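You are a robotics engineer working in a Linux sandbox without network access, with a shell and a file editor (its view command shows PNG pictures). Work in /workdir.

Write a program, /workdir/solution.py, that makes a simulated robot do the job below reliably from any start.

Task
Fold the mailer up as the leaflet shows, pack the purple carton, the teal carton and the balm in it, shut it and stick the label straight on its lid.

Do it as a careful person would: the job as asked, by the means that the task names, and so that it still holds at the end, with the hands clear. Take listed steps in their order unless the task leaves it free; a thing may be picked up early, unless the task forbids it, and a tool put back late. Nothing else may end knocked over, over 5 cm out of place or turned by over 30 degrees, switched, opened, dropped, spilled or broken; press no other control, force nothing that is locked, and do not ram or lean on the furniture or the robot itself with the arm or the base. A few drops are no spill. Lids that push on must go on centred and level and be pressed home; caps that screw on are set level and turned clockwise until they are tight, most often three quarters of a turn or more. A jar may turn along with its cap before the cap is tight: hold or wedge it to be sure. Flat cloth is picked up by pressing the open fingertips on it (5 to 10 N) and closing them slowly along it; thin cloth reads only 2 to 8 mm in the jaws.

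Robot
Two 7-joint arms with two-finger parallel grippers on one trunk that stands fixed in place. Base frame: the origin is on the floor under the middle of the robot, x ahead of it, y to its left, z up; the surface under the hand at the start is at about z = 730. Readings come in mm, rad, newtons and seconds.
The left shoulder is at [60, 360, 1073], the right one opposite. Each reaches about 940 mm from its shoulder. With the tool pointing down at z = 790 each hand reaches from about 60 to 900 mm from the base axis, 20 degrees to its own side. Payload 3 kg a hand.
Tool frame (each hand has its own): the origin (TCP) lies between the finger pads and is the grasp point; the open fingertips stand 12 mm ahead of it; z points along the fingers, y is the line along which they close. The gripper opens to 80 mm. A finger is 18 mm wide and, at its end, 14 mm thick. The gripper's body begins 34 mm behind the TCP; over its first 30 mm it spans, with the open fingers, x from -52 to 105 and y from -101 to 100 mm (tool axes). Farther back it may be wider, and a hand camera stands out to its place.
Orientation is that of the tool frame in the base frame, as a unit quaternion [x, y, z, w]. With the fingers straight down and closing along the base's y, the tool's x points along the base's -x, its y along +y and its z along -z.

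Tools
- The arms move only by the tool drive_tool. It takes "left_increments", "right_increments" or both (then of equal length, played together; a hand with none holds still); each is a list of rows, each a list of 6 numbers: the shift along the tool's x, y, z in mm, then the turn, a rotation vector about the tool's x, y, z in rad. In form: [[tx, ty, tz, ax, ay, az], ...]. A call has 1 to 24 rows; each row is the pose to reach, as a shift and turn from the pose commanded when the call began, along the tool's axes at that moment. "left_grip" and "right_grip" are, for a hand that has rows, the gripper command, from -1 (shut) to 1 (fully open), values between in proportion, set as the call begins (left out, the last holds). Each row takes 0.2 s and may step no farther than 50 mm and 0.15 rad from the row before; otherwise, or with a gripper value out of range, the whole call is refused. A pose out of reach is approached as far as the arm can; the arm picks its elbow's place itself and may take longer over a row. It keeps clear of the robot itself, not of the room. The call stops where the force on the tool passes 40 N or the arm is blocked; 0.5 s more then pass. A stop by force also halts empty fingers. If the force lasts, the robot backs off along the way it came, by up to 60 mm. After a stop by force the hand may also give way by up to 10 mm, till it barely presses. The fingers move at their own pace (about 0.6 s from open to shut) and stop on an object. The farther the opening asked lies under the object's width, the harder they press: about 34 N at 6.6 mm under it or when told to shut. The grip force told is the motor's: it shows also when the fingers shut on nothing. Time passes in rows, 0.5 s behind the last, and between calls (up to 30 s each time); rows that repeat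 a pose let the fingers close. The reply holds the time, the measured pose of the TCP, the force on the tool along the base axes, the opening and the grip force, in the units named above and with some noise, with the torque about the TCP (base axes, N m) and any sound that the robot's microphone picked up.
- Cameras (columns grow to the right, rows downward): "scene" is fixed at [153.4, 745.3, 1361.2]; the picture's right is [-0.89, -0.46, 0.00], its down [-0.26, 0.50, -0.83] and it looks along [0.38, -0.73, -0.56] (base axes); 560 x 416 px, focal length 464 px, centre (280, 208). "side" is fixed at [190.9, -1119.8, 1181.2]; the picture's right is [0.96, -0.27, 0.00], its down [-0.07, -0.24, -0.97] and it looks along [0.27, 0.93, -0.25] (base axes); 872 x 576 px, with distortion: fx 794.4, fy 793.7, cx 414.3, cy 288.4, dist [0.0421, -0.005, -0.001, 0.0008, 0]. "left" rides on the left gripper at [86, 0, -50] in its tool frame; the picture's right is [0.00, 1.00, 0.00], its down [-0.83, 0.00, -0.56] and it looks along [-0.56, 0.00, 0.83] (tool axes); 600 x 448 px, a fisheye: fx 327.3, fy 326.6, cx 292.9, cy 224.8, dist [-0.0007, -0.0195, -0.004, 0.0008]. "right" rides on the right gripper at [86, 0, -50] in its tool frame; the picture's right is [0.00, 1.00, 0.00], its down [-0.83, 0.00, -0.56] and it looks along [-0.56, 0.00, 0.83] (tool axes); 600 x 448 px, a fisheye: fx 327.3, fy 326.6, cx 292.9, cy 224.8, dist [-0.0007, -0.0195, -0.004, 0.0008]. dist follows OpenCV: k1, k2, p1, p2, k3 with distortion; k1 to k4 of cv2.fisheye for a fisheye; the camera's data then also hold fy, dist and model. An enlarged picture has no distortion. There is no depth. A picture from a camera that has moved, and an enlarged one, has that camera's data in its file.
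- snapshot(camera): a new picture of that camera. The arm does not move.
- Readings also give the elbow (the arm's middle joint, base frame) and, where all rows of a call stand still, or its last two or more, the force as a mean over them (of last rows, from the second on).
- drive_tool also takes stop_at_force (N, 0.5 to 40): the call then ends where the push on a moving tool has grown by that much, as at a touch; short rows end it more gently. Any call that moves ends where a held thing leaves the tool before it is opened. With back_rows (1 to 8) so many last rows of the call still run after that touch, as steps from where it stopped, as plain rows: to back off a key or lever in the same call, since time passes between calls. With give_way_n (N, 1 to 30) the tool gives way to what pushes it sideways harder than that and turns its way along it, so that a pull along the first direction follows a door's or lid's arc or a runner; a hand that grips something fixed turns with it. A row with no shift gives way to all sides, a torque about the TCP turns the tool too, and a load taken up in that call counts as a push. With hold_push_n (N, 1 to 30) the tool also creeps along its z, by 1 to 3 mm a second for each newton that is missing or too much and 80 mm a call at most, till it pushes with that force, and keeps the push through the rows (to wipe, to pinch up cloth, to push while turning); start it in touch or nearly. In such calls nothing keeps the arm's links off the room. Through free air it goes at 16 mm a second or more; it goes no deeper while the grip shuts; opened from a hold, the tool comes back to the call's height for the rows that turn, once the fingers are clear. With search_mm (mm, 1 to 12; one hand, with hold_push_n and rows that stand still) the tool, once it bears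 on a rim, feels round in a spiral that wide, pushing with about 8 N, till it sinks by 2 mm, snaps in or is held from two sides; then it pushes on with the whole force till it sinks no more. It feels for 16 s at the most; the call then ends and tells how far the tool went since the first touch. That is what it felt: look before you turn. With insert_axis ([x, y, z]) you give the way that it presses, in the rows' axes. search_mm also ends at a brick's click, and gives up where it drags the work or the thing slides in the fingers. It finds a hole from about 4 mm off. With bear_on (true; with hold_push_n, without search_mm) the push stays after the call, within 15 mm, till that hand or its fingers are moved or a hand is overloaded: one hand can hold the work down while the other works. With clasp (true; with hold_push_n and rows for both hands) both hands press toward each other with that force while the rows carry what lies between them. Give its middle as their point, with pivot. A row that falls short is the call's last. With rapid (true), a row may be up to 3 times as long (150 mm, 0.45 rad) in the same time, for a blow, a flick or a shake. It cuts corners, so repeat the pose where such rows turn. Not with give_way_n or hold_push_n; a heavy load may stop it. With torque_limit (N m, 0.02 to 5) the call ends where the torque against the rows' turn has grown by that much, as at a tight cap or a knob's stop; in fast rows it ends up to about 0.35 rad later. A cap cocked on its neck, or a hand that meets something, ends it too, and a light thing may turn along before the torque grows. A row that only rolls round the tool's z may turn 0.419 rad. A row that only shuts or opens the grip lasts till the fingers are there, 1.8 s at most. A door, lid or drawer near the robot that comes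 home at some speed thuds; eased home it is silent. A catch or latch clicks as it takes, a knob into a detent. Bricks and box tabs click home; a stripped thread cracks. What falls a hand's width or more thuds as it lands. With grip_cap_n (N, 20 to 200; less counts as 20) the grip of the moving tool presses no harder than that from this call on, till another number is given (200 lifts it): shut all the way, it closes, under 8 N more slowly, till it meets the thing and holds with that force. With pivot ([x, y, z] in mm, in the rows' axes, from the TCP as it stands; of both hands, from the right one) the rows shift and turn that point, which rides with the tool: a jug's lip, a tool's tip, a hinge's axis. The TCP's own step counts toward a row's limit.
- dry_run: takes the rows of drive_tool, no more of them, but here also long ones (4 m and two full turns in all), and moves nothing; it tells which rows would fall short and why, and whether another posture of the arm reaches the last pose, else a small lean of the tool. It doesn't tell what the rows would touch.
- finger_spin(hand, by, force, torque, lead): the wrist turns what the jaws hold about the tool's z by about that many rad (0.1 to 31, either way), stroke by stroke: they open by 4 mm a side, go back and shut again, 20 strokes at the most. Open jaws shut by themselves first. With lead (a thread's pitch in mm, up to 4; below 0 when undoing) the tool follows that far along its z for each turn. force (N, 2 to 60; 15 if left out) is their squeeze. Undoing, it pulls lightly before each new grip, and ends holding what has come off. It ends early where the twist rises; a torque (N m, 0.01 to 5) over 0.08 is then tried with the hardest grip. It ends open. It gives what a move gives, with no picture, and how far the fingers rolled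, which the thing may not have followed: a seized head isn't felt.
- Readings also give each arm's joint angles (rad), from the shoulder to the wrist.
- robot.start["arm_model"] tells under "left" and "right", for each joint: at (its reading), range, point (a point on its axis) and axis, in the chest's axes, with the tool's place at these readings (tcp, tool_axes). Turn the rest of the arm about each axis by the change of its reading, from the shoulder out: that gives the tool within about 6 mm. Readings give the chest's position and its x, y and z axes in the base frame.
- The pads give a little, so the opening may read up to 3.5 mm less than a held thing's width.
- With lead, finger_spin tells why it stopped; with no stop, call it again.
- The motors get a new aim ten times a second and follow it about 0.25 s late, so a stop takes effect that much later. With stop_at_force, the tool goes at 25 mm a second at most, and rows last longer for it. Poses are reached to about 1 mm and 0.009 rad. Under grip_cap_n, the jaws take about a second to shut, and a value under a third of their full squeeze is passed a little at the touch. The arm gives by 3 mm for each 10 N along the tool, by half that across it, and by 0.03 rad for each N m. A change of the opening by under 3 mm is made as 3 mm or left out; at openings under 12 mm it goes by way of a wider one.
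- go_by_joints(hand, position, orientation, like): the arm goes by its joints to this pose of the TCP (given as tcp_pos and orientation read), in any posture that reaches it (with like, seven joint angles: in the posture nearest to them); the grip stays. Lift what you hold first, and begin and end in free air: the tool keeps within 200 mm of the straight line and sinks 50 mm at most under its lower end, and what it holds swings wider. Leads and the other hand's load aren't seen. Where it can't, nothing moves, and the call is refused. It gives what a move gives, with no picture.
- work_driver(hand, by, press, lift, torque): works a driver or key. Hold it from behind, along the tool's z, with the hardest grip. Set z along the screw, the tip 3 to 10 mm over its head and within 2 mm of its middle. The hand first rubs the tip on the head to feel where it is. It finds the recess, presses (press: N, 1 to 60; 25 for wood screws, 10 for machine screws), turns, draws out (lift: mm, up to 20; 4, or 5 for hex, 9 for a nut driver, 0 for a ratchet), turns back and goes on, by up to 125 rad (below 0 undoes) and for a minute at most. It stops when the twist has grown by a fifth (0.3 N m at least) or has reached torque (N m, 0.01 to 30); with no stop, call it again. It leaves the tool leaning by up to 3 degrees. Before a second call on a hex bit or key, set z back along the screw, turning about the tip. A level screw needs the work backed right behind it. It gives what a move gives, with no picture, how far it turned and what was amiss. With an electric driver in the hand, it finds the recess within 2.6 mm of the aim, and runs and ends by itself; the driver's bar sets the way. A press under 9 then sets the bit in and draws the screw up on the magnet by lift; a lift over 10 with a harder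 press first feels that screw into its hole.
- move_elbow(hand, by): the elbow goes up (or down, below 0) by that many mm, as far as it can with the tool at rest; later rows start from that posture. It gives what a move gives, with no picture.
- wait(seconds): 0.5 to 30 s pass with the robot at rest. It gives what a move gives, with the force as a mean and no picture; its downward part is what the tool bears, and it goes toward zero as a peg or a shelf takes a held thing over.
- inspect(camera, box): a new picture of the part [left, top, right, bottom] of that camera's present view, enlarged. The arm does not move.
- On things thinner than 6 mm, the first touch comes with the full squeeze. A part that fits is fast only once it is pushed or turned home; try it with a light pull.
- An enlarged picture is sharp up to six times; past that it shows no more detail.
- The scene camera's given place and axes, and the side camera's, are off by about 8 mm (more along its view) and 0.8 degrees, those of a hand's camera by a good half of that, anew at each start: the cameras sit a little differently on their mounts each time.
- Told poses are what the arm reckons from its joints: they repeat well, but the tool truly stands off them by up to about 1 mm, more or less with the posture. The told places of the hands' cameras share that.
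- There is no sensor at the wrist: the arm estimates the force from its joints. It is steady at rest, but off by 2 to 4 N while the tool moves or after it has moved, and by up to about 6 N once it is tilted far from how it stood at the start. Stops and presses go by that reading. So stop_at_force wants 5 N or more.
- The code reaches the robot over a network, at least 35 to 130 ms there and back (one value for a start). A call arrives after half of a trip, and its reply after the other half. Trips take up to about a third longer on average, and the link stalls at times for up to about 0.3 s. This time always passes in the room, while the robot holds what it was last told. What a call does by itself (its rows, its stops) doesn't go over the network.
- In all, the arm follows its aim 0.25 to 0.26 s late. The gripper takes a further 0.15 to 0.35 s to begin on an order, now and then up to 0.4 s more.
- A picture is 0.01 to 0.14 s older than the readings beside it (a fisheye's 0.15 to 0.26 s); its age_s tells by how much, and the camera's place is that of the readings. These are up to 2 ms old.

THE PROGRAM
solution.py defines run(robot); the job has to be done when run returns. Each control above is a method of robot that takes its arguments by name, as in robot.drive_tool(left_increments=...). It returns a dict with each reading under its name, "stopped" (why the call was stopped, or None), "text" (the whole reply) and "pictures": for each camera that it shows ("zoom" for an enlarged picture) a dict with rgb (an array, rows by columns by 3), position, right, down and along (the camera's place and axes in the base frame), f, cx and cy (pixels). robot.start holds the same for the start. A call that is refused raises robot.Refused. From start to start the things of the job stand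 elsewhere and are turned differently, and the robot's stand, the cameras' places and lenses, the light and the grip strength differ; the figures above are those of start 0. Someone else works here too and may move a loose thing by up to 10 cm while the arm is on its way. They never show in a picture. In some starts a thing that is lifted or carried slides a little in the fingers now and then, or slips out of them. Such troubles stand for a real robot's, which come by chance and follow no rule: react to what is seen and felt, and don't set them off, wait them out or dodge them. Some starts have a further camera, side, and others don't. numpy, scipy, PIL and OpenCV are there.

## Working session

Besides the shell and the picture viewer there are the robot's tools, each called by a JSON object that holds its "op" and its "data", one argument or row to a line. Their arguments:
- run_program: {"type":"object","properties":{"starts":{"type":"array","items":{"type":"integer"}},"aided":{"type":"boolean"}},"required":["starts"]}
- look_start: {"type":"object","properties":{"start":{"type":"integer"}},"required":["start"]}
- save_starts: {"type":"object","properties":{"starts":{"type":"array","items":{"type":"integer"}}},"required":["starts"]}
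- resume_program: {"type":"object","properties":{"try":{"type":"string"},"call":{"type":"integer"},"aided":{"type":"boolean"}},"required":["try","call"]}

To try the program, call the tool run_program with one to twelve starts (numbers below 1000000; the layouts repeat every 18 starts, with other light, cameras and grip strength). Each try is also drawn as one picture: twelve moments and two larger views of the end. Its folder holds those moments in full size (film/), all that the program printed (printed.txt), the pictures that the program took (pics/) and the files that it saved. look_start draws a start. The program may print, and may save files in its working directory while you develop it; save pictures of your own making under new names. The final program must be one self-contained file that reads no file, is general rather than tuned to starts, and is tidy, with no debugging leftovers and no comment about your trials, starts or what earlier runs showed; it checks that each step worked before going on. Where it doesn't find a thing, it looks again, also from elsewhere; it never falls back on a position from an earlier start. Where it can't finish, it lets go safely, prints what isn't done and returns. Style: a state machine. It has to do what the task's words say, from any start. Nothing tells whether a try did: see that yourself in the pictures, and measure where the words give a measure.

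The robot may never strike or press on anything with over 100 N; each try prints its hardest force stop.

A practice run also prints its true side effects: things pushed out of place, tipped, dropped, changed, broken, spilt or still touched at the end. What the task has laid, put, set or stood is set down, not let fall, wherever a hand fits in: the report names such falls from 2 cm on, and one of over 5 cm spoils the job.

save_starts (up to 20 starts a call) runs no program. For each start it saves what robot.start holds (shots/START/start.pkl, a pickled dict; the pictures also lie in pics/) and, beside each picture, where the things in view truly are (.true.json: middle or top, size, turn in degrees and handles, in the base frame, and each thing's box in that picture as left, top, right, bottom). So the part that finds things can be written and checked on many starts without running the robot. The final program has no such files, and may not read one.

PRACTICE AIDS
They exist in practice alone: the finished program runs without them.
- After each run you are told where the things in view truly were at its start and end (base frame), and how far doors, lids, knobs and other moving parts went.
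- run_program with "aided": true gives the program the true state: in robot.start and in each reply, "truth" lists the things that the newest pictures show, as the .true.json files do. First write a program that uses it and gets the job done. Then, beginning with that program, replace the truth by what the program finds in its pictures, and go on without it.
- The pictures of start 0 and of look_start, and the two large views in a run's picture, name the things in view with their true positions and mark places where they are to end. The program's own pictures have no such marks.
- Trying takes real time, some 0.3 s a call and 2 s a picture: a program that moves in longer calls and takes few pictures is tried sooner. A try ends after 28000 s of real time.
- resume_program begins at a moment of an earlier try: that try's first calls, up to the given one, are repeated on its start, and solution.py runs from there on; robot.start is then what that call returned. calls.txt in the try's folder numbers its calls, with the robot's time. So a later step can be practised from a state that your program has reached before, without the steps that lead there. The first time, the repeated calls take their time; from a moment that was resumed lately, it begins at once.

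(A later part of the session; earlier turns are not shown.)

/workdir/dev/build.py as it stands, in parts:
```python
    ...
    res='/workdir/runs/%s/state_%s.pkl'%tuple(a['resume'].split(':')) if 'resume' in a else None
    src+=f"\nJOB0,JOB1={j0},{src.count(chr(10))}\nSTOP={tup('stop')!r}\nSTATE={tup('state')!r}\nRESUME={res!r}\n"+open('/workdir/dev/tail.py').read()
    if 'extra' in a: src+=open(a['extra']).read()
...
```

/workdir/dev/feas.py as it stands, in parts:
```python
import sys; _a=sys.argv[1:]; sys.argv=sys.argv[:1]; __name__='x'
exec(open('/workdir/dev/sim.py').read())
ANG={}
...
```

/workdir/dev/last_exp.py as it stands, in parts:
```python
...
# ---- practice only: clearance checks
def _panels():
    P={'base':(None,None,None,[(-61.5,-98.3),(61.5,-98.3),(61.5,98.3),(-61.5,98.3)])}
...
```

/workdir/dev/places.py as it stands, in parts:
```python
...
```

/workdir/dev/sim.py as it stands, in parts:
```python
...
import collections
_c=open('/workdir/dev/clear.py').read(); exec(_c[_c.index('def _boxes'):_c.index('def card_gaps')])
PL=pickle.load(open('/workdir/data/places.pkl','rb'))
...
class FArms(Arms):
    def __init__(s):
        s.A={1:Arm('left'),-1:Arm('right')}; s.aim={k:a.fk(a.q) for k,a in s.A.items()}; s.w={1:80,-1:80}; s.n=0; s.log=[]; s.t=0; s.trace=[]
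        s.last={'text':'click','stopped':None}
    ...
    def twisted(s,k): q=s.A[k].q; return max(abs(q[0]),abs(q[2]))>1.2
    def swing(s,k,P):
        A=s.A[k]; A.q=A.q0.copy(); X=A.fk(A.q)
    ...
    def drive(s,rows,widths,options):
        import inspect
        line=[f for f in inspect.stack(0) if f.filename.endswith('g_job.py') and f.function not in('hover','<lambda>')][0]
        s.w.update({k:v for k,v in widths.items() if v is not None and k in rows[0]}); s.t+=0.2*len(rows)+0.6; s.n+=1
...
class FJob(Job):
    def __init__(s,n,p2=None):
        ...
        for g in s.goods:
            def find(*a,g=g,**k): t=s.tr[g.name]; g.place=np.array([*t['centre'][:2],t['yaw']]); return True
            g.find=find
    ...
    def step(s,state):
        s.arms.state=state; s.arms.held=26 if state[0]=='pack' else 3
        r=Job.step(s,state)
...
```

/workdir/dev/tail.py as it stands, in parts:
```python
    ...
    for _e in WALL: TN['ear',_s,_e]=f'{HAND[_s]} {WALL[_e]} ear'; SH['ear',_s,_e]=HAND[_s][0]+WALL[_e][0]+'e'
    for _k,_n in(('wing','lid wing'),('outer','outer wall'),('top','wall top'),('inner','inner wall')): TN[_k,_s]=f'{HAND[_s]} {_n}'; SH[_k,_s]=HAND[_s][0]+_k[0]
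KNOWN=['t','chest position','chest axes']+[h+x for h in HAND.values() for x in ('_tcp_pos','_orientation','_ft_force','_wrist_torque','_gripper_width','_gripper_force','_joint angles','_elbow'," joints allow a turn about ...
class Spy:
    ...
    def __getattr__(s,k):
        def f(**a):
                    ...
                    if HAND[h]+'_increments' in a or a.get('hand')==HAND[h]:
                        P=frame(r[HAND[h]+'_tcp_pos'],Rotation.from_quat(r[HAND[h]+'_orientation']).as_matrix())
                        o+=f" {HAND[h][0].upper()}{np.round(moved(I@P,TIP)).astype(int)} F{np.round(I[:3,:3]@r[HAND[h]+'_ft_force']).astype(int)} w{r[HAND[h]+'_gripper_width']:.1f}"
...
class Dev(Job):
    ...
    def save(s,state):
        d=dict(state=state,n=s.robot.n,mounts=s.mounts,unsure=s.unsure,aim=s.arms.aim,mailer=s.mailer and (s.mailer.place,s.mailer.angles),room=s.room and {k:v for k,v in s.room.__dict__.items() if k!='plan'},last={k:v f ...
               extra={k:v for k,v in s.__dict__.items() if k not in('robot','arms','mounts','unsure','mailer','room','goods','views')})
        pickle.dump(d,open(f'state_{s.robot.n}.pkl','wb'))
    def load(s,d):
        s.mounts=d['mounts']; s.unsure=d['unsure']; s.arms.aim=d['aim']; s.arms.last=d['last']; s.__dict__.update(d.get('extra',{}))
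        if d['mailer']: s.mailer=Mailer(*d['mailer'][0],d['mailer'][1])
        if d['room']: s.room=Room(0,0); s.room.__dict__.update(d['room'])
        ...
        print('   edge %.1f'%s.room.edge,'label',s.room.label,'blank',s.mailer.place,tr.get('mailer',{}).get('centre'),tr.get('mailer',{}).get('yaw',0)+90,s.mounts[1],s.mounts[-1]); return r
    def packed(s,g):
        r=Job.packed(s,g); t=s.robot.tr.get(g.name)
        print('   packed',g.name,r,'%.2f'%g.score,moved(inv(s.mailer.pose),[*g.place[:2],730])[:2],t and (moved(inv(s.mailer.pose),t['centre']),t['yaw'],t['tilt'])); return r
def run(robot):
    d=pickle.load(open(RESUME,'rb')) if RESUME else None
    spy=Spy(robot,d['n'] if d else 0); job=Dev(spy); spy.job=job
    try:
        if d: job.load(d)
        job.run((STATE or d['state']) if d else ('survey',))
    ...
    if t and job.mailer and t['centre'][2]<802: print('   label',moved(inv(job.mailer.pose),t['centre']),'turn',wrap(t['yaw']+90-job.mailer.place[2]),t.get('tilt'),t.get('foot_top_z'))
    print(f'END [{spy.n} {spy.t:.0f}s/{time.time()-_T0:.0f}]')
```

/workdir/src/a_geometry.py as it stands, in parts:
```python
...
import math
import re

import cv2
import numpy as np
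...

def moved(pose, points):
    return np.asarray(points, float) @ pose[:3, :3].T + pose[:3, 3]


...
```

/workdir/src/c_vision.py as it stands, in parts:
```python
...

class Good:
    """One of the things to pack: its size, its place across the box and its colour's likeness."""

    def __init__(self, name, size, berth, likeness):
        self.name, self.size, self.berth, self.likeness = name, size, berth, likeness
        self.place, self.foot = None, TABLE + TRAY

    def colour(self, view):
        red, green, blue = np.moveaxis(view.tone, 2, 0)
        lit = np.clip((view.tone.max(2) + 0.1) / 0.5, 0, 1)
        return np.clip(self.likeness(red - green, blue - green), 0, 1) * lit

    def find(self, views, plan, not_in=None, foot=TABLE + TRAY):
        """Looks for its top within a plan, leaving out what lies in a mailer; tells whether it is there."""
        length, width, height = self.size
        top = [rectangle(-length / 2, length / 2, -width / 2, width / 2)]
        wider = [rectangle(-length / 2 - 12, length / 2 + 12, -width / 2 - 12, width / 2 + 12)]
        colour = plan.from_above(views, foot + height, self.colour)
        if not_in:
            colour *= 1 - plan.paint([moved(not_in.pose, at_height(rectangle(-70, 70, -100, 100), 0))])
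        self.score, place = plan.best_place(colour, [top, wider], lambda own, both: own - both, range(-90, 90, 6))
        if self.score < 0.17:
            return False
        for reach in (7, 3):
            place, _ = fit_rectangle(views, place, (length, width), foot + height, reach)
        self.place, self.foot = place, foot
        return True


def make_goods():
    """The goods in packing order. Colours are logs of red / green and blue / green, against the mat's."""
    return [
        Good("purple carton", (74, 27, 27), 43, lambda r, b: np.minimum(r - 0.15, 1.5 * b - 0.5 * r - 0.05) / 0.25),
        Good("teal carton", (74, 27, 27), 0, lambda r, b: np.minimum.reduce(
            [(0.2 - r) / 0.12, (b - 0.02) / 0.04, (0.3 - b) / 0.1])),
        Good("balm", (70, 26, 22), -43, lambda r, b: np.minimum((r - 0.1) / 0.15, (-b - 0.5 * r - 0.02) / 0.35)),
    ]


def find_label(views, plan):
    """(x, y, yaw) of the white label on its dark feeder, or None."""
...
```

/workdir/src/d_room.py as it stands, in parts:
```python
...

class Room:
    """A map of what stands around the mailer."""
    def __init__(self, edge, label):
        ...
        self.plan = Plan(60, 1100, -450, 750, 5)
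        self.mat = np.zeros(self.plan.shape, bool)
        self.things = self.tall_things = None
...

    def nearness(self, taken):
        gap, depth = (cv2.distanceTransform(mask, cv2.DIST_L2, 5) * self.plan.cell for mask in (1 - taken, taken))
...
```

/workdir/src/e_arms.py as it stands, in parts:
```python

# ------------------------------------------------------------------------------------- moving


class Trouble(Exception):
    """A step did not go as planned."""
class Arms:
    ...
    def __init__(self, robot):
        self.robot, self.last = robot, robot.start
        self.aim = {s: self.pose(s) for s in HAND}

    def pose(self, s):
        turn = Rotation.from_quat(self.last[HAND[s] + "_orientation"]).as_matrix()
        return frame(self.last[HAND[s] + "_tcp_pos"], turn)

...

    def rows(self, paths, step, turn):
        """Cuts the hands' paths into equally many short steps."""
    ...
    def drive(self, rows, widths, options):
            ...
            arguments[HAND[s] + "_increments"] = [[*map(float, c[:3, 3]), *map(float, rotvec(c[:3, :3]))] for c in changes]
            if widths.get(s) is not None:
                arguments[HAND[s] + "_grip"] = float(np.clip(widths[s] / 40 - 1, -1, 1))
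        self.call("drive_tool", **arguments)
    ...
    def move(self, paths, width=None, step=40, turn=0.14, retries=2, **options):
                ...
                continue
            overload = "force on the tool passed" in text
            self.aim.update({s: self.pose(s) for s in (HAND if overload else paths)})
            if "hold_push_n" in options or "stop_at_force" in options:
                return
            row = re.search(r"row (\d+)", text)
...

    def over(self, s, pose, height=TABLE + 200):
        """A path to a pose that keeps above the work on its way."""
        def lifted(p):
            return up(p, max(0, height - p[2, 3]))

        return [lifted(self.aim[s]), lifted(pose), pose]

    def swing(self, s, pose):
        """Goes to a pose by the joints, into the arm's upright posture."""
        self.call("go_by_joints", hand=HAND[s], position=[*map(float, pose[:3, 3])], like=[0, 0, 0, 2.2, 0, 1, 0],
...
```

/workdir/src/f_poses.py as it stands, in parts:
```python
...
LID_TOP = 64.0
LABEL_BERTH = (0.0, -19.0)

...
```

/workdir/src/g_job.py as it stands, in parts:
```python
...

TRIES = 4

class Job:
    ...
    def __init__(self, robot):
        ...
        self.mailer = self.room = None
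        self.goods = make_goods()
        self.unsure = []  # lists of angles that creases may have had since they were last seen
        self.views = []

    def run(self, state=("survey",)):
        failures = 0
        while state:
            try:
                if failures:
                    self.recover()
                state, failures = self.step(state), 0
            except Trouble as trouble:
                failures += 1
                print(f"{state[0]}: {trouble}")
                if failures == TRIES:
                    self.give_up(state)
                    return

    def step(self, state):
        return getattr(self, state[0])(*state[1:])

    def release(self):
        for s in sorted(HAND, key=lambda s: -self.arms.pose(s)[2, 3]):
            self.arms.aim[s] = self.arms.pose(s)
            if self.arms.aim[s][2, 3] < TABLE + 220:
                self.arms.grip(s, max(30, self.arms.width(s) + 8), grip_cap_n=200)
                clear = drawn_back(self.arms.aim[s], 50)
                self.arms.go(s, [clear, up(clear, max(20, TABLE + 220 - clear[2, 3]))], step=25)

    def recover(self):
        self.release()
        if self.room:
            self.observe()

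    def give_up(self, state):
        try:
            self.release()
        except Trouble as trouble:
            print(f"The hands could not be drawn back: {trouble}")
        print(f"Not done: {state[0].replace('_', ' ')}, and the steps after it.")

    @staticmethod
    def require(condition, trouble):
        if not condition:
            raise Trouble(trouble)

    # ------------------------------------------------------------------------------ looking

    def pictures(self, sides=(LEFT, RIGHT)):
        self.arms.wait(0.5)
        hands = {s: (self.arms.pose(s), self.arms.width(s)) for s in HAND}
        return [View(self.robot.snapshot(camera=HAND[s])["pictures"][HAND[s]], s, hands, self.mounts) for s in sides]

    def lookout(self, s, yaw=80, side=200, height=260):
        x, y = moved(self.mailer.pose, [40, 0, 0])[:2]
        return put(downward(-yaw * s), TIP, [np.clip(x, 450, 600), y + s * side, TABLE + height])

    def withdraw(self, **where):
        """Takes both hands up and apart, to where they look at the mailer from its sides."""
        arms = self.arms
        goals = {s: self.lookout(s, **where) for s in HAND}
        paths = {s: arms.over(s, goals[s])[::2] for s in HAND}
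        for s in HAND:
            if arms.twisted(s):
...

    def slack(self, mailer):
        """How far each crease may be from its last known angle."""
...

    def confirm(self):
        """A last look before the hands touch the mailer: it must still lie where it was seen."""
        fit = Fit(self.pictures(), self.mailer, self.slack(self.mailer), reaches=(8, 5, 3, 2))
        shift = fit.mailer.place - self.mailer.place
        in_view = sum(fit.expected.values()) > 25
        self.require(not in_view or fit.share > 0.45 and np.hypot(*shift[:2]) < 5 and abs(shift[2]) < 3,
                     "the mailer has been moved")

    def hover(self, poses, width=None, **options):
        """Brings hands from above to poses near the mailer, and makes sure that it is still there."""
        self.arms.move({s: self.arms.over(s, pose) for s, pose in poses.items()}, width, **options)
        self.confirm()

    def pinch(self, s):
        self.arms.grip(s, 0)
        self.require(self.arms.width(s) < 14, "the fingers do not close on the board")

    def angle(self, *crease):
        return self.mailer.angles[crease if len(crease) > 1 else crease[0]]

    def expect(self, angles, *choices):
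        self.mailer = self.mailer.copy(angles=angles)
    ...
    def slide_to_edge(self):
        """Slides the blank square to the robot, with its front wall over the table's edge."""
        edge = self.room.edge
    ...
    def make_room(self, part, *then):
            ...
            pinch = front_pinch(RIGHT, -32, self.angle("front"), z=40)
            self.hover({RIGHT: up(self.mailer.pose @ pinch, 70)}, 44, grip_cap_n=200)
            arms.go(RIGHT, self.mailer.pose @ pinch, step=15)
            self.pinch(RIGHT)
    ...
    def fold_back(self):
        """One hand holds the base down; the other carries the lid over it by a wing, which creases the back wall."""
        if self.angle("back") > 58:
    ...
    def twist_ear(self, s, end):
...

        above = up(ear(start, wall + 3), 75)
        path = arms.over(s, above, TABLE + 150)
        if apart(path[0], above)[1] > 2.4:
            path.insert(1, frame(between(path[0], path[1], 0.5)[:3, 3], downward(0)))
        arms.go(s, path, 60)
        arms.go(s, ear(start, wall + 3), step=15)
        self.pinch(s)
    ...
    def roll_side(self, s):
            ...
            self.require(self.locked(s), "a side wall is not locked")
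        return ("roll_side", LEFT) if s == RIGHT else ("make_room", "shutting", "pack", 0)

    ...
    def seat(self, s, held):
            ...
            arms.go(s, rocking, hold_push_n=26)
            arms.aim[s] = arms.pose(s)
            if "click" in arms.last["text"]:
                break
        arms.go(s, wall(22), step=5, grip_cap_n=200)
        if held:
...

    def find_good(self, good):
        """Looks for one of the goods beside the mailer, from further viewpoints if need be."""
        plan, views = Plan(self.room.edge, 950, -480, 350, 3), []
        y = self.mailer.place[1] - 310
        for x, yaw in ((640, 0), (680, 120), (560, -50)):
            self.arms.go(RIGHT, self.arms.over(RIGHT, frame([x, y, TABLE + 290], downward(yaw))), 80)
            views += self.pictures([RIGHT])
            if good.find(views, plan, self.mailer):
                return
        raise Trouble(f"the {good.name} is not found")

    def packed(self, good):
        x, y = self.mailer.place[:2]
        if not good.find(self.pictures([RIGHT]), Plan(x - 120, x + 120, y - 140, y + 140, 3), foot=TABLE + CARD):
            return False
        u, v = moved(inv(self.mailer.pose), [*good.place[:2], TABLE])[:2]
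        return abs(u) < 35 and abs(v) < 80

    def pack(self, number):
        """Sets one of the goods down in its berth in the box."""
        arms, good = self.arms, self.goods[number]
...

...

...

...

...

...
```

```bash
cd /workdir && python - <<'EOF'
import pickle,numpy as np
d=pickle.load(open('shots/0/start.pkl','rb'))
print(d['arm_model']['right']['range'],d['arm_model']['right']['axis'])
for n in (430,459):
    d=pickle.load(open(f'runs/078_start14/state_{n}.pkl','rb')); print(d['last']['right_joint angles'],d['last']['left_joint angles'],d['last']['right_elbow'],d['last']['right_tcp_pos'])
EOF
awk '$1>=430 && $1<=446' runs/078_start14/moves.txt | cut -c1-120; timeout 500 python dev/feas.py shut_lid
```

```text
[[-2.86234, 2.86234], [-1.72788, 1.72788], [-2.86234, 2.86234], [0.10472, 3.03687], [-2.86234, 2.86234], [-0.57596, 3.12414], [-3.64774, 2.07694]] [[0.0, 0.0, 1.0], [-0.1131, 0.9936, 0.0], [-0.154, -0.0175, 0.9879], [-0.2107, 0.9774, -0.0155], [0.8103, 0.1657, -0.5621], [-0.2006, 0.9797, -0.0003], [0.0008, -0.0001, -1.0]]
[1.218, 0.112, -0.572, 2.14, 0.079, 0.909, -0.794] [0.993, -0.443, -1.018, 2.505, -0.469, 0.934, -1.084] [138.1, -277.9, 1379.0] [498.3, -22.0, 1001.7]
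431 708 hold_box 503  L[234 40 185] F[0 -1 1] w39.8 R[-66 -94 115] F[0 -1 0] w29.7
432 709 pictures 63 
435 711 hold_box 504  R[-38 -94 40] F[1 -1 0] w29.7
436 713 hold_box 505  R[-38 -95 40] F[1 -1 1] w9.5
437 714 hold_box 506  R[-38 -94 40] F[1 -2 7] w9.5
438 715 shut_lid 561  L[234 40 124] F[2 -1 0] w39.8
439 720 shut_lid 563  L[60 40 182] F[0 1 2] w39.8
440 721 shut_lid 563  L[52 40 180] F[1 -1 2] w39.8
441 723 step_aside 419  R[-38 -94 40] F[1 0 1] w26.6
442 725 step_aside 421  R[-53 -265 187] F[0 0 1] w26.6
443 727 shut_lid 566  L[-3 31 160] F[2 2 1] w39.8
444 732 shut_lid 569  R[100 -236 142] F[0 0 1] w80.1
445 734 shut_lid 569  R[96 -199 114] F[0 -1 1] w80.1 right hand out of reach, approached as far as the arm can: row 4 (r
('shut_lid',)
   400 ERR88r@421                 ERR7r@506                  ok                         ERR6r@569                 
   430 ERR19r@421                 ok                         ok                         ERR39r@569                
   460 r7:0.02@506                ok                         ERR8r@569                  ERR62r@569                
   490 ok                         ok                         ERR510r@84                 ERR528r@84                Traceback (most recent call last):
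  File "<stdin>", line 5, in <module>
FileNotFoundError: [Errno 2] No such file or directory: 'runs/078_start14/state_459.pkl'
```

```bash
cd /workdir && ls runs/078_start14/state_4* && python - <<'EOF'
import pickle,numpy as np,glob
d=pickle.load(open(sorted(glob.glob('runs/078_start14/state_4*'))[-1],'rb')); print(d['n'],d['last']['right_joint angles'],d['last']['left_joint angles'],d['last']['right_elbow'],d['last']['right_tcp_pos'])
EOF
grep -n "def find_label" -A16 src/c_vision.py | head -20; cat dev/clear.py | tail -32
```

```text
runs/078_start14/state_404.pkl
runs/078_start14/state_430.pkl
runs/078_start14/state_457.pkl
457 [2.861, -1.597, -1.634, 1.189, -0.897, 1.859, -2.306] [1.36, -0.408, -1.009, 2.587, -0.466, 0.836, -0.771] [385.9, -368.0, 1060.0] [585.2, -19.9, 858.0]
372:def find_label(views, plan):
373-    """(x, y, yaw) of the white label on its dark feeder, or None."""
374-    z = TABLE + LABEL_HEIGHT
375-    light = plan.from_above(views, z, lambda view: np.clip(view.tone[..., 1] - 0.1, -0.6, 0.7))
376-    parts = [[rectangle(-42, 42, -27, 27)], [rectangle(-5, 45, 34, 54)], [rectangle(-5, 45, -54, -34)],
377-             [rectangle(49, 90, -50, 50)]]
378-    for _ in range(4):
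379-        _, rough = plan.best_place(light, parts, lambda paper, *dark: paper - np.maximum.reduce(dark),
380-                                   range(-180, 180, 6))
381-        place, contrast = fit_rectangle(views, rough, LABEL, z, 9, np.arange(-10, 10.5))
382-        if contrast > 0.35:
383-            return fit_rectangle(views, place, LABEL, z, 3, np.arange(-2, 2.1, 0.25))[0]
384-        light[np.linalg.norm(plan.points - rough[:2], axis=2) < 50] = 0
385-    return None
386-
387-
388-def find_table_edge(views):
            t=np.linspace(b[2*i],b[2*i+1],int((b[2*i+1]-b[2*i])/7)+2); j,k=(i+1)%3,(i+2)%3
            for a in b[2*j:2*j+2]:
                for c in b[2*k:2*k+2]:
                    p=np.ones((len(t),4)); p[:,i]=t; p[:,j]=a; p[:,k]=c; o.append(p)
    return np.vstack(o)
def hands_gap(A,wa,B,wb):
    if np.linalg.norm(A[:3,3]-B[:3,3])>480: return 999,''
    best=(999,'')
    for X,wx,Y,wy,f in((A,wa,B,wb,0),(B,wb,A,wa,1)):
        by=_boxes(wy); al=np.vstack(list(by.values()))
        for n,bx in _boxes(wx).items():
            p=_edges(bx)@(inv(Y)@X).T; d=_sd(p,al)
            if d<best[0]: m=min(by,key=lambda k:_sd(p,by[k])); best=(d,f'{m}/{n}' if f else f'{n}/{m}')
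    return best
def card_gaps(H,w,ang,limit=4):
    F=_frames(ang); o=[]
    for part,bx in _boxes(w).items():
        if part=='tip': continue
        z=(_edges(bx)@H.T)[:,2].min()
        if z<limit: o.append(f'{part}/table {z:.0f}')
        for n in _P:
            d=_sd(_PP[n]@(inv(H)@F[n]).T,bx)-1.5
            if d<limit: o.append(f'{part}/{n} {d:.0f}')
    return o
def _check(s):
    ang={n[7:]:t['now'] for n,t in s.tr.items() if 'now' in t and n.startswith('mailer ')}
    t=s.tr['mailer']; I=inv(T([t['centre'][0],t['centre'][1],730],Rz(t['yaw']+90)))
    o=[h[0].upper()+':'+x for h in HANDS if s.pose(h)[2,3]<1020 for x in card_gaps(I@s.pose(h),s.width(h),ang)]
    d,n=hands_gap(s.pose('left'),s.width('left'),s.pose('right'),s.width('right'))
    if d<15: o.append(f'HANDS {n} {d:.0f}')
    return ' !'+', '.join(o) if o else ''
Bot.check=_check
```

```bash
cd /workdir && cat > dev/stopsearch.py <<'EOF'
import sys; sys.argv=sys.argv[:1]; __name__='x'
exec(open('/workdir/dev/sim.py').read())
exec(_c[_c.index('def _panels'):_c.index('def _boxes')].replace('Rot.','Rotation.').replace('tool(','put(')); exec(_c[_c.index('def card_gaps'):_c.index('def _check')])
def hooked(o,f,v,gap=40): return lid_finger(on_tuck(o,f,31),v,-gap/2)
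def astride(o,f,a,b):
    flap,top=on_tuck(o,f,a),on_lid(o,b); slope=math.degrees(math.atan2(*(top-flap)[::-1]))
    return lid_finger((flap+top)/2,32,0,-slope),np.linalg.norm(top-flap)
LP=[(hooked(62,86,32),40,62),(hooked(55,104,32,44),44,55)]+[(*astride(*s),s[0]) for s in((50,110,34,38),(40,116,34,48),(33,118,34,55),(26,118,32,60),(19,114,29,62))]+[(lid_finger(on_lid(a,62),32,40),80,a) for a in(17,8,-4)]
ang=lambda o:{'front wall':90,'back wall':90,'lid':90-o,'tuck flap':100,'left lid wing':90,'right lid wing':90,**{f'{h} {k}':90 for h in('left','right') for k in('outer wall','wall top','inner wall','front ear','back ear')}}
def stop(yaw,lu,lv,v,z,w):
    R=spin((1,0,0),lv)@downward(yaw,lu)
    C=np.array([(x,s*(w/2+y),12) for x in(-9,9) for s in(1,-1) for y in(0,FINGER)]); d=C@R[0]
    P=put(R,[0,0,12],[0,v,z]); P[0,3]+=64-moved(P,C)[:,0].min(); Q=moved(P,C); return P,Q[Q[:,0]<66,1]
def evalu(P,w,x,y):
    B=on_table(x,y,0); A={1:Arm('left'),-1:Arm('right')}; X=A[-1].fk(A[-1].q)
    for Q in(frame([x+50,y-280,940],downward(70)),frame([x+110,y-270,920],downward(130)),B@frame([25,-190,90])@P,B@P):
        for t in(.33,.66,1): e=A[-1].ik(between(X,Q,t),6)
        X=Q
    q=A[-1].q.copy(); X=A[1].fk(A[1].q); g=999
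    for t in(.25,.5,.75,1): A[1].ik(between(X,B@LP[0][0],t),6)
    for L,wl,o in LP: A[1].ik(B@L,8); g=min(g,gap(A[1],A[-1])[0])
    return e,q,g
if __name__=='x':
  for yaw,lu,lv,v,z,w in [(180,42,12,-32,40,80),(180,42,22,-32,40,80),(180,36,25,-32,40,80),(180,40,30,-28,40,80),(180,32,30,-30,40,80),(180,30,38,-25,42,80),(165,40,25,-25,40,80),(195,40,25,-25,40,80),(200,36,30,-25,40,60),(180,36,35,-15,35,50),(180,30,40,-10,35,30)]:
    P,cv=stop(yaw,lu,lv,v,z,w)
    hg=min(hands_gap(L,wl,P,w) for L,wl,o in LP); cg=card_gaps(P,w,ang(62),6)+card_gaps(P,w,ang(0),0)
    print((yaw,lu,lv,v,z,w),'touch v',cv.min().round(),cv.max().round(),'hand %.0f %s'%hg,cg,*['| e%.0f j4 %.2f g%.0f'%(e,q[3],g) for e,q,g in(evalu(P,w,*p) for p in((460,120),(460,190),(480,200)))])
EOF
python dev/stopsearch.py
```

```text
(180, 42, 12, -32, 40, 80) touch v -85.0 19.0 hand 19 body/body [] | e0 j4 1.18 g69 | e0 j4 0.71 g69 | e23 j4 0.30 g70
(180, 42, 22, -32, 40, 80) touch v -84.0 15.0 hand 16 body/body [] | e0 j4 1.28 g80 | e0 j4 0.95 g80 | e0 j4 0.48 g79
(180, 36, 25, -32, 40, 80) touch v -82.0 14.0 hand 8 body/body [] | e0 j4 1.44 g77 | e0 j4 1.19 g77 | e0 j4 0.99 g77
(180, 40, 30, -28, 40, 80) touch v -77.0 15.0 hand 10 body/body [] | e0 j4 1.37 g84 | e0 j4 1.11 g84 | e0 j4 0.88 g84
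(180, 32, 30, -30, 40, 80) touch v -78.0 14.0 hand 3 body/body [] | e0 j4 1.55 g78 | e0 j4 1.33 g78 | e0 j4 1.17 g78
(180, 30, 38, -25, 42, 80) touch v -70.0 14.0 hand -2 body/body ['body/table 5', 'box/lid 3', 'box/right lid wing 3'] | e0 j4 1.61 g82 | e0 j4 1.41 g82 | e0 j4 1.27 g82
(165, 40, 25, -25, 40, 80) touch v -76.0 -76.0 hand 30 body/box ['cam/table 6'] | e0 j4 1.27 g84 | e0 j4 0.94 g84 | e4 j4 0.58 g82
(195, 40, 25, -25, 40, 80) touch v 13.0 13.0 hand 1 body/body [] | e0 j4 1.27 g84 | e0 j4 0.94 g84 | e3 j4 0.57 g82
(200, 36, 30, -25, 40, 60) touch v 1.0 1.0 hand -5 body/body ['body/table 3'] | e0 j4 1.40 g79 | e0 j4 1.14 g79 | e0 j4 0.92 g79
(180, 36, 35, -15, 35, 50) touch v -49.0 13.0 hand 7 body/body ['body/table -1', 'body/table -1'] | e0 j4 1.44 g77 | e0 j4 1.20 g77 | e0 j4 1.01 g77
(180, 30, 40, -10, 35, 30) touch v -34.0 9.0 hand -0 body/body ['body/table -6', 'box/lid 0', 'body/table -6'] | e0 j4 1.57 g75 | e0 j4 1.36 g75 | e0 j4 1.21 g75
```

```bash
cd /workdir && python - <<'EOF'
def sub(path, pairs):
    s=open(path).read()
    for a,b in pairs:
        assert s.count(a)==1,(path,s.count(a),a[:70])
        s=s.replace(a,b)
    open(path,'w').write(s)
def block(path,start,end,new):
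    s=open(path).read(); i=s.index(start); j=s.index(end,i+1); open(path,'w').write(s[:i]+new+s[j:])
open('dev/ed.py','w').write('''def sub(path, pairs):
    path='/workdir/src/'+path; s=open(path).read()
    for a,b in pairs:
        assert s.count(a)==1,(path,s.count(a),a[:70])
        s=s.replace(a,b)
    open(path,'w').write(s)
def block(path,start,end,new):
    path='/workdir/src/'+path; s=open(path).read(); assert s.count(start)==1,(s.count(start),start)
    i=s.index(start); j=s.index(end,i+1) if end else len(s); open(path,'w').write(s[:i]+new+s[j:])
''')
exec(open('dev/ed.py').read())

sub('a_geometry.py',[('import re\n','import re\nfrom collections import Counter\n'),
('def moved(pose, points):','''def twist(pose):
    """The yaw of a hand, within the range that the wrists can turn through."""
    return (math.degrees(math.atan2(-pose[0, 1], pose[1, 1])) + 135) % 360 - 135


def moved(pose, points):''')])

sub('e_arms.py',[
('''        self.aim = {s: self.pose(s) for s in HAND}

    def pose''','''        self.aim = {s: self.pose(s) for s in HAND}
        self.aimed_width = dict.fromkeys(HAND, 80)
        self.carrying = set()

    def pose'''),
('''    def rows(self''','''    def rest(self):
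        """Lets the hands come to rest in free air, and takes up any offset from their aims."""
        self.wait(0.5)
        for s in HAND:
            distance, angle = apart(self.aim[s], self.pose(s))
            if distance > 1.8 or angle > 0.015:
                self.aim[s] = self.pose(s)

    def rows(self'''),
('''            if widths.get(s) is not None:
''','''            if widths.get(s) is not None and s not in self.carrying:
                self.aimed_width[s] = widths[s]
'''),
('''            overload = "force on the tool passed" in text
''','''            overload = "force on the tool passed" in text
            if "left the tool" in text:
                self.carrying.clear()
'''),
])
block('e_arms.py','    def over(self','    def swing','''    def over(self, s, pose, height=TABLE + 200):
        """A path to a pose that keeps above the work on its way."""
        start, end = (up(p, max(0, height - p[2, 3])) for p in (self.aim[s], pose))
        middle = between(start, end, 0.5)
        if abs(twist(start) - twist(end)) > 140:
            middle[:3, :3] = downward((twist(start) + twist(end)) / 2)
        return [start, middle, end, pose]

''')

block('d_room.py','        self.mat = np.zeros','    def nearness','''        self.free, self.pink = np.zeros(self.plan.shape, bool), np.zeros(self.plan.shape, bool)
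        self.cloth = self.things = self.tall_things = None

    def update(self, views, mailer):
        """Free is where the mat has been seen, where the mailer has lain, and before the table's edge."""
        plan, x = self.plan, self.plan.points[..., 0]
        green, seen = plan.tally(views, TABLE, lambda view: view.chroma < GREEN)
        pink, _ = plan.tally(views, TABLE, lambda view: view.chroma > 2 * PINK)
        under = plan.paint([moved(pose, at_height(PANELS[name].outline, 0)) for name, pose in mailer.frames().items()])
        self.free |= (green >= np.clip(seen - 1, 1, 2)) | (grown(under, 1) > 0) | (x < self.edge + 25)
        self.pink |= pink > 0.6 * seen
        taken = opened(~self.free, 4)
        cloth = opened(taken * self.pink, 7)
        for contour in cv2.findContours(cloth, cv2.RETR_EXTERNAL, cv2.CHAIN_APPROX_SIMPLE)[0]:
            cv2.fillConvexPoly(cloth, cv2.convexHull(contour), 1)
        feeder = plan.paint([moved(on_table(*self.label), at_height(FEEDER, 0))])
        self.cloth = cloth
        self.things = self.nearness(taken | cloth | feeder | (x < SHELF))
        self.tall_things = self.nearness(feeder | grown(cloth, -4))

''')
sub('d_room.py',[('class Room:','''def grown(mask, cells):
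    change = cv2.dilate if cells > 0 else cv2.erode
    return change(mask.astype(np.uint8), np.ones((2 * abs(cells) + 1,) * 2, np.uint8))


def opened(mask, cells):
    return cv2.morphologyEx(mask.astype(np.uint8), cv2.MORPH_OPEN, np.ones((cells, cells), np.uint8))


class Room:''')])

block('c_vision.py','class Good:','def make_goods','''class Good:
    """One of the things to pack: its size, its place across the box and its colour's likeness."""

    def __init__(self, name, size, berth, likeness):
        self.name, self.size, self.berth, self.likeness = name, size, berth, likeness
        self.place, self.lifted = None, False

    def hue(self, view):
        red, green, blue = np.moveaxis(view.tone, 2, 0)
        return np.clip(self.likeness(red - green, blue - green), 0, 1)

    def colour(self, view):
        return self.hue(view) * np.clip((view.tone.max(2) + 0.1) / 0.5, 0, 1)

    def outlines(self):
        half = np.array(self.size[:2]) / 2
        return [[rectangle(-u, u, -v, v)] for u, v in (half, half + 12)]

    def find(self, views, plan, mailer):
        """Looks for its top within a plan, beside the mailer; tells whether it is there."""
        top = TABLE + TRAY + self.size[2]
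        colour = plan.from_above(views, top, self.colour)
        colour *= 1 - plan.paint([moved(mailer.pose, at_height(rectangle(-70, 70, -100, 100), 0))])
        self.score, place = plan.best_place(colour, self.outlines(), np.subtract, range(-90, 90, 6))
        if self.score < 0.17:
            return False
        around = place[:2] + along_outline(self.outlines()[1][0], 5)[0] @ spin((0, 0, 1), place[2])[:2, :2].T
        if np.mean(read(views[-1].chroma, views[-1].project(at_height(around, TABLE))) < GREEN) > 0.6:
            top -= TRAY
        for reach in (7, 3):
            place, _ = fit_rectangle(views, place, self.size[:2], top, reach)
        self.place, self.top = place, top
        return True

    def lies_in(self, views, mailer):
        """Whether its colour shows within the box."""
        spots = inside_outline(rectangle(-55, 55, -85, 85), 2)
        spots = moved(mailer.pose, at_height(spots, CARD + self.size[2]))
        self.score = max(read(self.hue(view), view.project(spots)).sum() * 4 for view in views) / np.prod(self.size[:2])
        return self.score > 0.35


''')
sub('c_vision.py',[('(74, 27, 27), 43,','(74, 27, 27), -43,'),('(70, 26, 22), -43,','(70, 26, 22), 43,')])

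block('g_job.py','    def run(self, state','    @staticmethod','''    def run(self, state=("survey",)):
        visits, troubled = Counter(), False
        while state:
            visits[state] += 1
            if visits[state] > TRIES:
                self.give_up(state)
                return
            try:
                if troubled:
                    self.recover()
                state, troubled = self.step(state), False
            except Trouble as trouble:
                troubled = True
                print(f"{state[0]}: {trouble}")

    def step(self, state):
        return getattr(self, state[0])(*state[1:])

    def release(self):
        """Opens the fingers, unless they carry something, and takes the hands up from the work."""
        arms = self.arms
        for s in sorted(HAND, key=lambda s: -arms.pose(s)[2, 3]):
            if arms.pose(s)[2, 3] < TABLE + 195:
                arms.grip(s, max(30, arms.width(s) + 8))
                clear = drawn_back(arms.aim[s], 50)
                path = [clear, up(clear, max(0, TABLE + 200 - clear[2, 3]))]
                try:
                    arms.go(s, path, step=25)
                except Trouble:
                    arms.call("move_elbow", hand=HAND[s], by=300)
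                    arms.swing(s, self.aside(s))

    def recover(self):
        self.release()
        if self.room:
            self.observe()

    def give_up(self, state):
        try:
            if RIGHT in self.arms.carrying:
                self.put_back()
            self.release()
        except Trouble as trouble:
            print(f"The hands could not be drawn back: {trouble}")
        print(f"Not done: {state[0].replace('_', ' ')}, and the steps after it.")

''')
sub('g_job.py',[('TRIES = 4','TRIES = 6'),('''        self.arms.wait(0.5)
        hands =''','''        self.arms.rest()
        hands =''')])
block('g_job.py','    def withdraw','    def slack','''    @staticmethod
    def aside(s):
        return frame([480, 560 * s, TABLE + 320], downward(-50 * s))

    def withdraw(self, **where):
        """Takes both hands up and apart, to where they look at the mailer from its sides."""
        arms, paths = self.arms, {}
        for s in sorted(HAND, key=lambda s: -arms.aim[s][2, 3]):
            goal = self.lookout(s, **where)
            if arms.twisted(s):
                arms.go(s, arms.over(s, goal)[0])
                arms.swing(s, goal)
            path = arms.over(s, goal)[:-1]
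            paths[s] = path[1:] if arms.aim[s][2, 3] > TABLE + 190 else path
        arms.move(paths, 80)

    def stand_by(self, s):
        """Takes a hand out of the other's way."""
        if apart(self.arms.aim[s], self.aside(s))[0] > 20:
            self.arms.go(s, self.arms.over(s, self.aside(s)))

''')
block('g_job.py','    def confirm','    def pinch','''    def confirm(self):
        """A last look before the hands touch the mailer: it must still lie where it was seen."""
        arms, known = self.arms, self.mailer.place

        def unmoved(mailer):
            return np.hypot(*(mailer.place - known)[:2]) < 4 and abs(mailer.place[2] - known[2]) < 2.5

        fit = Fit(self.pictures(), self.mailer, self.slack(self.mailer), reaches=(8, 5, 3, 2))
        if sum(fit.expected.values()) < 25 or fit.share > 0.45 and unmoved(fit.mailer):
            return
        poses, widths = dict(arms.aim), dict(arms.aimed_width)
        self.observe()
        self.require(unmoved(self.mailer), "the mailer has been moved")
        arms.both(lambda s: arms.over(s, poses[s]), widths)

    def hover(self, poses, width=None, **options):
        """Brings hands from above to poses near the mailer, and makes sure that it is still there."""
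        self.arms.move({s: self.arms.over(s, pose) for s, pose in poses.items()}, width, **options)
        self.confirm()

''')
sub('g_job.py',[
('''            self.hover({RIGHT: up(self.mailer.pose @ pinch, 70)}, 44, grip_cap_n=200)
''','''            watch = self.lookout(LEFT, side=220 + max(0, goal[1] - start[1]))
            self.hover({LEFT: watch, RIGHT: up(self.mailer.pose @ pinch, 70)}, {RIGHT: 44}, grip_cap_n=200)
'''),
('''        above = up(ear(start, wall + 3), 75)
        path = arms.over(s, above, TABLE + 150)
        if apart(path[0], above)[1] > 2.4:
            path.insert(1, frame(between(path[0], path[1], 0.5)[:3, 3], downward(0)))
        arms.go(s, path, 60)
''','''        arms.go(s, arms.over(s, up(ear(start, wall + 3), 75), TABLE + 150), 60)
'''),
('''            arms.aim[s] = arms.pose(s)
            if "click"''','''            arms.aim[s] = up(arms.pose(s), -arms.force(s)[2] / STIFFNESS)
            if "click"'''),
('''        arms.go(s, wall(22), step=5, grip_cap_n=200)''','''        arms.go(s, wall(18), step=5, grip_cap_n=200)'''),
('''("make_room", "shutting", "pack", 0)''','''("make_room", "shutting", "pick", 0)'''),
('''        stop = box @ put(spin((1, 0, 0), 12) @ downward(180, 42), [-9, 0, 12], [64, -32, 40])''',
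 '''        stop = box @ put(spin((1, 0, 0), 24) @ downward(180, 38), [-9, 0, 12], [64, -33, 40])'''),
])
sub('e_arms.py',[('class Trouble','STIFFNESS = 2.2  # N for each mm that an arm gives\n\n\nclass Trouble'),('----- moving\n\n\nSTIFF','----- moving\n\nSTIFF')])
block('g_job.py','    def find_good','    def opening','''    def find_good(self, good):
        """Looks for one of the goods beside the mailer, from further viewpoints if need be."""
        plan, views = Plan(self.room.edge, 950, -480, 350, 3), []
        y = self.mailer.place[1] - 310
        for x, yaw in ((640, 0), (680, 120), (560, -50), (480, 30)):
            self.arms.go(RIGHT, self.arms.over(RIGHT, frame([x, y, TABLE + 290], downward(yaw))), 80)
            views += self.pictures([RIGHT])
            if good.find(views, plan, self.mailer) or len(views) > 1 and good.find(views[-1:], plan, self.mailer):
                return
        raise Trouble(f"the {good.name} is not found")

    def packed(self, good):
        arms = self.arms
        arms.go(RIGHT, arms.over(RIGHT, self.mailer.pose @ put(downward(0), TIP, [10, 0, 195])), 80)
        return good.lies_in(self.pictures([RIGHT]), self.mailer)

    def grasp(self, good):
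        return put(downward((good.place[2] + 60) % 180 - 60), TIP, [*good.place[:2], good.top - GRASP_DEPTH])

    def pick(self, number):
        """Takes one of the goods by its sides and lifts it, unless it lies in the box."""
        arms, good = self.arms, self.goods[number]
        self.stand_by(LEFT)
        if good.lifted and self.packed(good):
            return ("pick", number + 1) if number + 1 < len(self.goods) else ("crease_tuck",)
        self.find_good(good)
        for _ in range(3):
            x, y, yaw = good.place
            arms.go(RIGHT, arms.over(RIGHT, up(self.grasp(good), 100), TABLE + 170), 42, grip_cap_n=20)
            around = Plan(x - 130, x + 130, y - 130, y + 130, 3)
            self.require(good.find(self.pictures([RIGHT]), around, self.mailer), f"the {good.name} is gone")
            if np.hypot(*(good.place[:2] - (x, y))) < 8:
                break
        grasp = self.grasp(good)
        arms.go(RIGHT, arms.over(RIGHT, up(grasp, 25), TABLE + 100))
        arms.go(RIGHT, grasp, step=10)
        arms.grip(RIGHT, 0)
        self.require(abs(arms.width(RIGHT) - good.size[1]) < 6, f"the {good.name} is not in the fingers")
        good.lifted, self.in_hand = True, good
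        arms.carrying.add(RIGHT)
        return ("lay_in", number)

    def lay_in(self, number):
        """Carries the held thing round the open lid and sets it down in its berth."""
        arms, good = self.arms, self.goods[number]
        if RIGHT in arms.carrying and arms.width(RIGHT) > 15:
            berth, beside = (self.mailer.pose @ put(downward(0), TIP, place)
                             for place in ([3, good.berth, 23.5], [10, -165, 110]))
            arms.go(RIGHT, arms.over(RIGHT, beside, TABLE + 122) + [up(berth, 87)], step=30)
            self.confirm()
            arms.go(RIGHT, up(berth, 30), step=25)
            arms.go(RIGHT, berth, step=10)
        arms.carrying.clear()
        arms.grip(RIGHT, 33)
        arms.go(RIGHT, up(arms.aim[RIGHT], 70))
        return ("pick", number)

    def put_back(self):
        arms, grasp = self.arms, self.grasp(self.in_hand)
        arms.go(RIGHT, arms.over(RIGHT, up(grasp, 20)))
        arms.go(RIGHT, grasp, step=10)
        arms.carrying.clear()

''')
sub('f_poses.py',[('LABEL_BERTH =','GRASP_DEPTH = 11.0  # how far the fingertips reach down the sides of the goods\nLABEL_BERTH =')])
sub('g_job.py',[('        self.goods = make_goods()\n','        self.goods, self.in_hand = make_goods(), None\n')])

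block('g_job.py','        self.hold_box(up(behind(170, 55), 60), 40)','        stop = box','''        opening, fold = self.opening(), self.angle("tuck")
        if opening > 104:
            start = min(opening + 4, 170)
            self.hold_box(up(behind(start, 55), 60), 40)
            arms.go(LEFT, behind(start, 55), step=15)
            path = ((168, 72), (165, 85), (160, 94), (153, 102), (145, 102), (130, 102), (115, 102), (103, 102))
            arms.go(LEFT, [behind(*p) for p in path if p[0] < start] + [hooked(101, 102, 40), hooked(90, 102, 40)], step=10)
            self.step_aside(RIGHT, 26)
        else:
            start = hooked(opening + 2, fold - 10, 36)
            self.hover({LEFT: up(start, 50), RIGHT: self.lookout(RIGHT, side=280)}, {LEFT: 40})
            arms.go(LEFT, start, step=10)
        self.expect({"lid": 90, "back": 90, "tuck": 89}, sweep_of("lid", -90, 90), sweep_of("tuck", 60, 100))
        path = ((85, 101, 40), (78, 96, 37), (70, 90, 34), (62, 86, 32))
        arms.go(LEFT, [hooked(*p) for p in path if p[0] < opening] or arms.aim[LEFT], step=10)
''')
sub('g_job.py',[
('''        arms.go(LEFT, [hooked(60, 96, 32, 44), hooked(55, 104, 32, 44)], 44, step=10)''',
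 '''        arms.go(LEFT, [hooked(min(60, opening), 96, 32, 44), hooked(min(55, opening), 104, 32, 44)], 44, step=10)'''),
('''        arms.go(LEFT, up(grasp, 70), step=5)
''','''        arms.carrying.add(LEFT)
        arms.go(LEFT, up(grasp, 70), step=5)
'''),
('''        arms.go(LEFT, [up(arms.aim[LEFT], 40), laying(49, 120), laying(49, 70)])
''','''        arms.go(LEFT, arms.over(LEFT, laying(49, 120)))
        arms.go(RIGHT, arms.over(RIGHT, box @ put(downward(105), TIP, [120, -210, 215])))
        self.confirm()
        arms.go(LEFT, laying(49, 70))
'''),
('''[box @ frame([120, -330, 240], downward(80))] + beside''','''beside'''),
('''        arms.go(LEFT, [laying(73, 12), laying(70, 15)''','''        arms.carrying.clear()
        arms.go(LEFT, [laying(73, 12), laying(70, 15)'''),
])
s=open('dev/tail.py').read()
i=s.index('    def packed'); j=s.index('def run(robot)')
s=s[:i]+'''    def packed(s,g):
        r=Job.packed(s,g); t=s.robot.tr.get(g.name)
        print('   packed',g.name,r,'%.2f'%g.score,t and (moved(inv(s.mailer.pose),t['centre']),t['yaw'],t['tilt'])); return r
    def grasp(s,g):
        t=s.robot.tr.get(g.name)
        if t: detail('   grasp',g.name,'%.2f'%g.score,g.top,g.place-[*t['centre'][:2],t['yaw']],t['centre'])
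        return Job.grasp(s,g)
'''+s[j:]
s=s.replace("aim=s.arms.aim,","aim=s.arms.aim,arms=(s.arms.aimed_width,s.arms.carrying),goods=[{k:v for k,v in g.__dict__.items() if k!='likeness'} for g in s.goods],").replace("'goods','views')","'goods','views','in_hand')")
s=s.replace("        if d['mailer']:","        if 'arms' in d:\n            s.arms.aimed_width,s.arms.carrying=d['arms']\n            for g,x in zip(s.goods,d['goods']): g.__dict__.update(x)\n        if d['mailer']:")
s=s.replace("""w{r[HAND[h]+'_gripper_width']:.1f}\"""","""w{r[HAND[h]+'_gripper_width']:.1f}\"; q=r[HAND[h]+'_joint angles']
                        if max(abs(q[0]),abs(q[2]))>1.5: o+=f' q{q}'""")
s=s.replace("    print(f'END","    tw=[[v['centre'] for v in t if 'towel' in v['name']] for t in(robot.start.get('truth',[]),spy.tr.values())]; print('   towel',*tw)\n    print(f'END")
open('dev/tail.py','w').write(s)
s=open('dev/sim.py').read()
s=s.replace("s.n=0; s.log=[]","s.aimed_width={1:80,-1:80}; s.carrying=set(); s.n=0; s.log=[]").replace("    held=3\n","    held=3\n    def force(s,k): return np.zeros(3)\n").replace("state[0]=='pack'","state[0] in('pick','lay_in')").replace("t['yaw']]); return True","t['yaw']]); g.top=736+g.size[2]; return True")
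open('dev/sim.py','w').write(s)
EOF
python dev/places.py && time python dev/sim.py 0 14
```

```text
== 0 [(455, 155), (475, 145), (475, 165), (475, 165), (460, 125)] t=622 calls=275
== 14 [(355, 255), (465, 235), (480, 260), (480, 260), (460, 170)] t=647 calls=283
   roll_side 1 420 arm(15,(5,6))
   roll_side 1 432 arm(15,(5,6))
   roll_side 1 434 arm(15,(5,6))
real	0m9.545s
user	0m9.546s
sys	0m0.096s
```

```bash
cd /workdir && python dev/build.py && cat > dev/log.sh <<'EOF'
#!/bin/bash
# brief log: states folded into one line, with troubles, stops and results
for d in /workdir/runs/$1_start*; do echo "== ${d##*/}"; awk '/^\[/{gsub(/[\[\]]/,""); printf "%s:%s%s ", $1,substr($3,1,9),($4=="1"||$4=="-1"||$4=="0"||$4=="2")?$4:""; n=1; next} /^   see/{next} /heard: click, click$/{printf "cc "; next} /packed.*True/{printf "ok(%s) ", $(NF>0?($3=="carton"?5:4):1); next} /^   shot/{next} {if(n)print ""; n=0; print substr($0,1,190)}' $d/log.txt; done
EOF
chmod +x dev/log.sh
```

```text
(no output)
```

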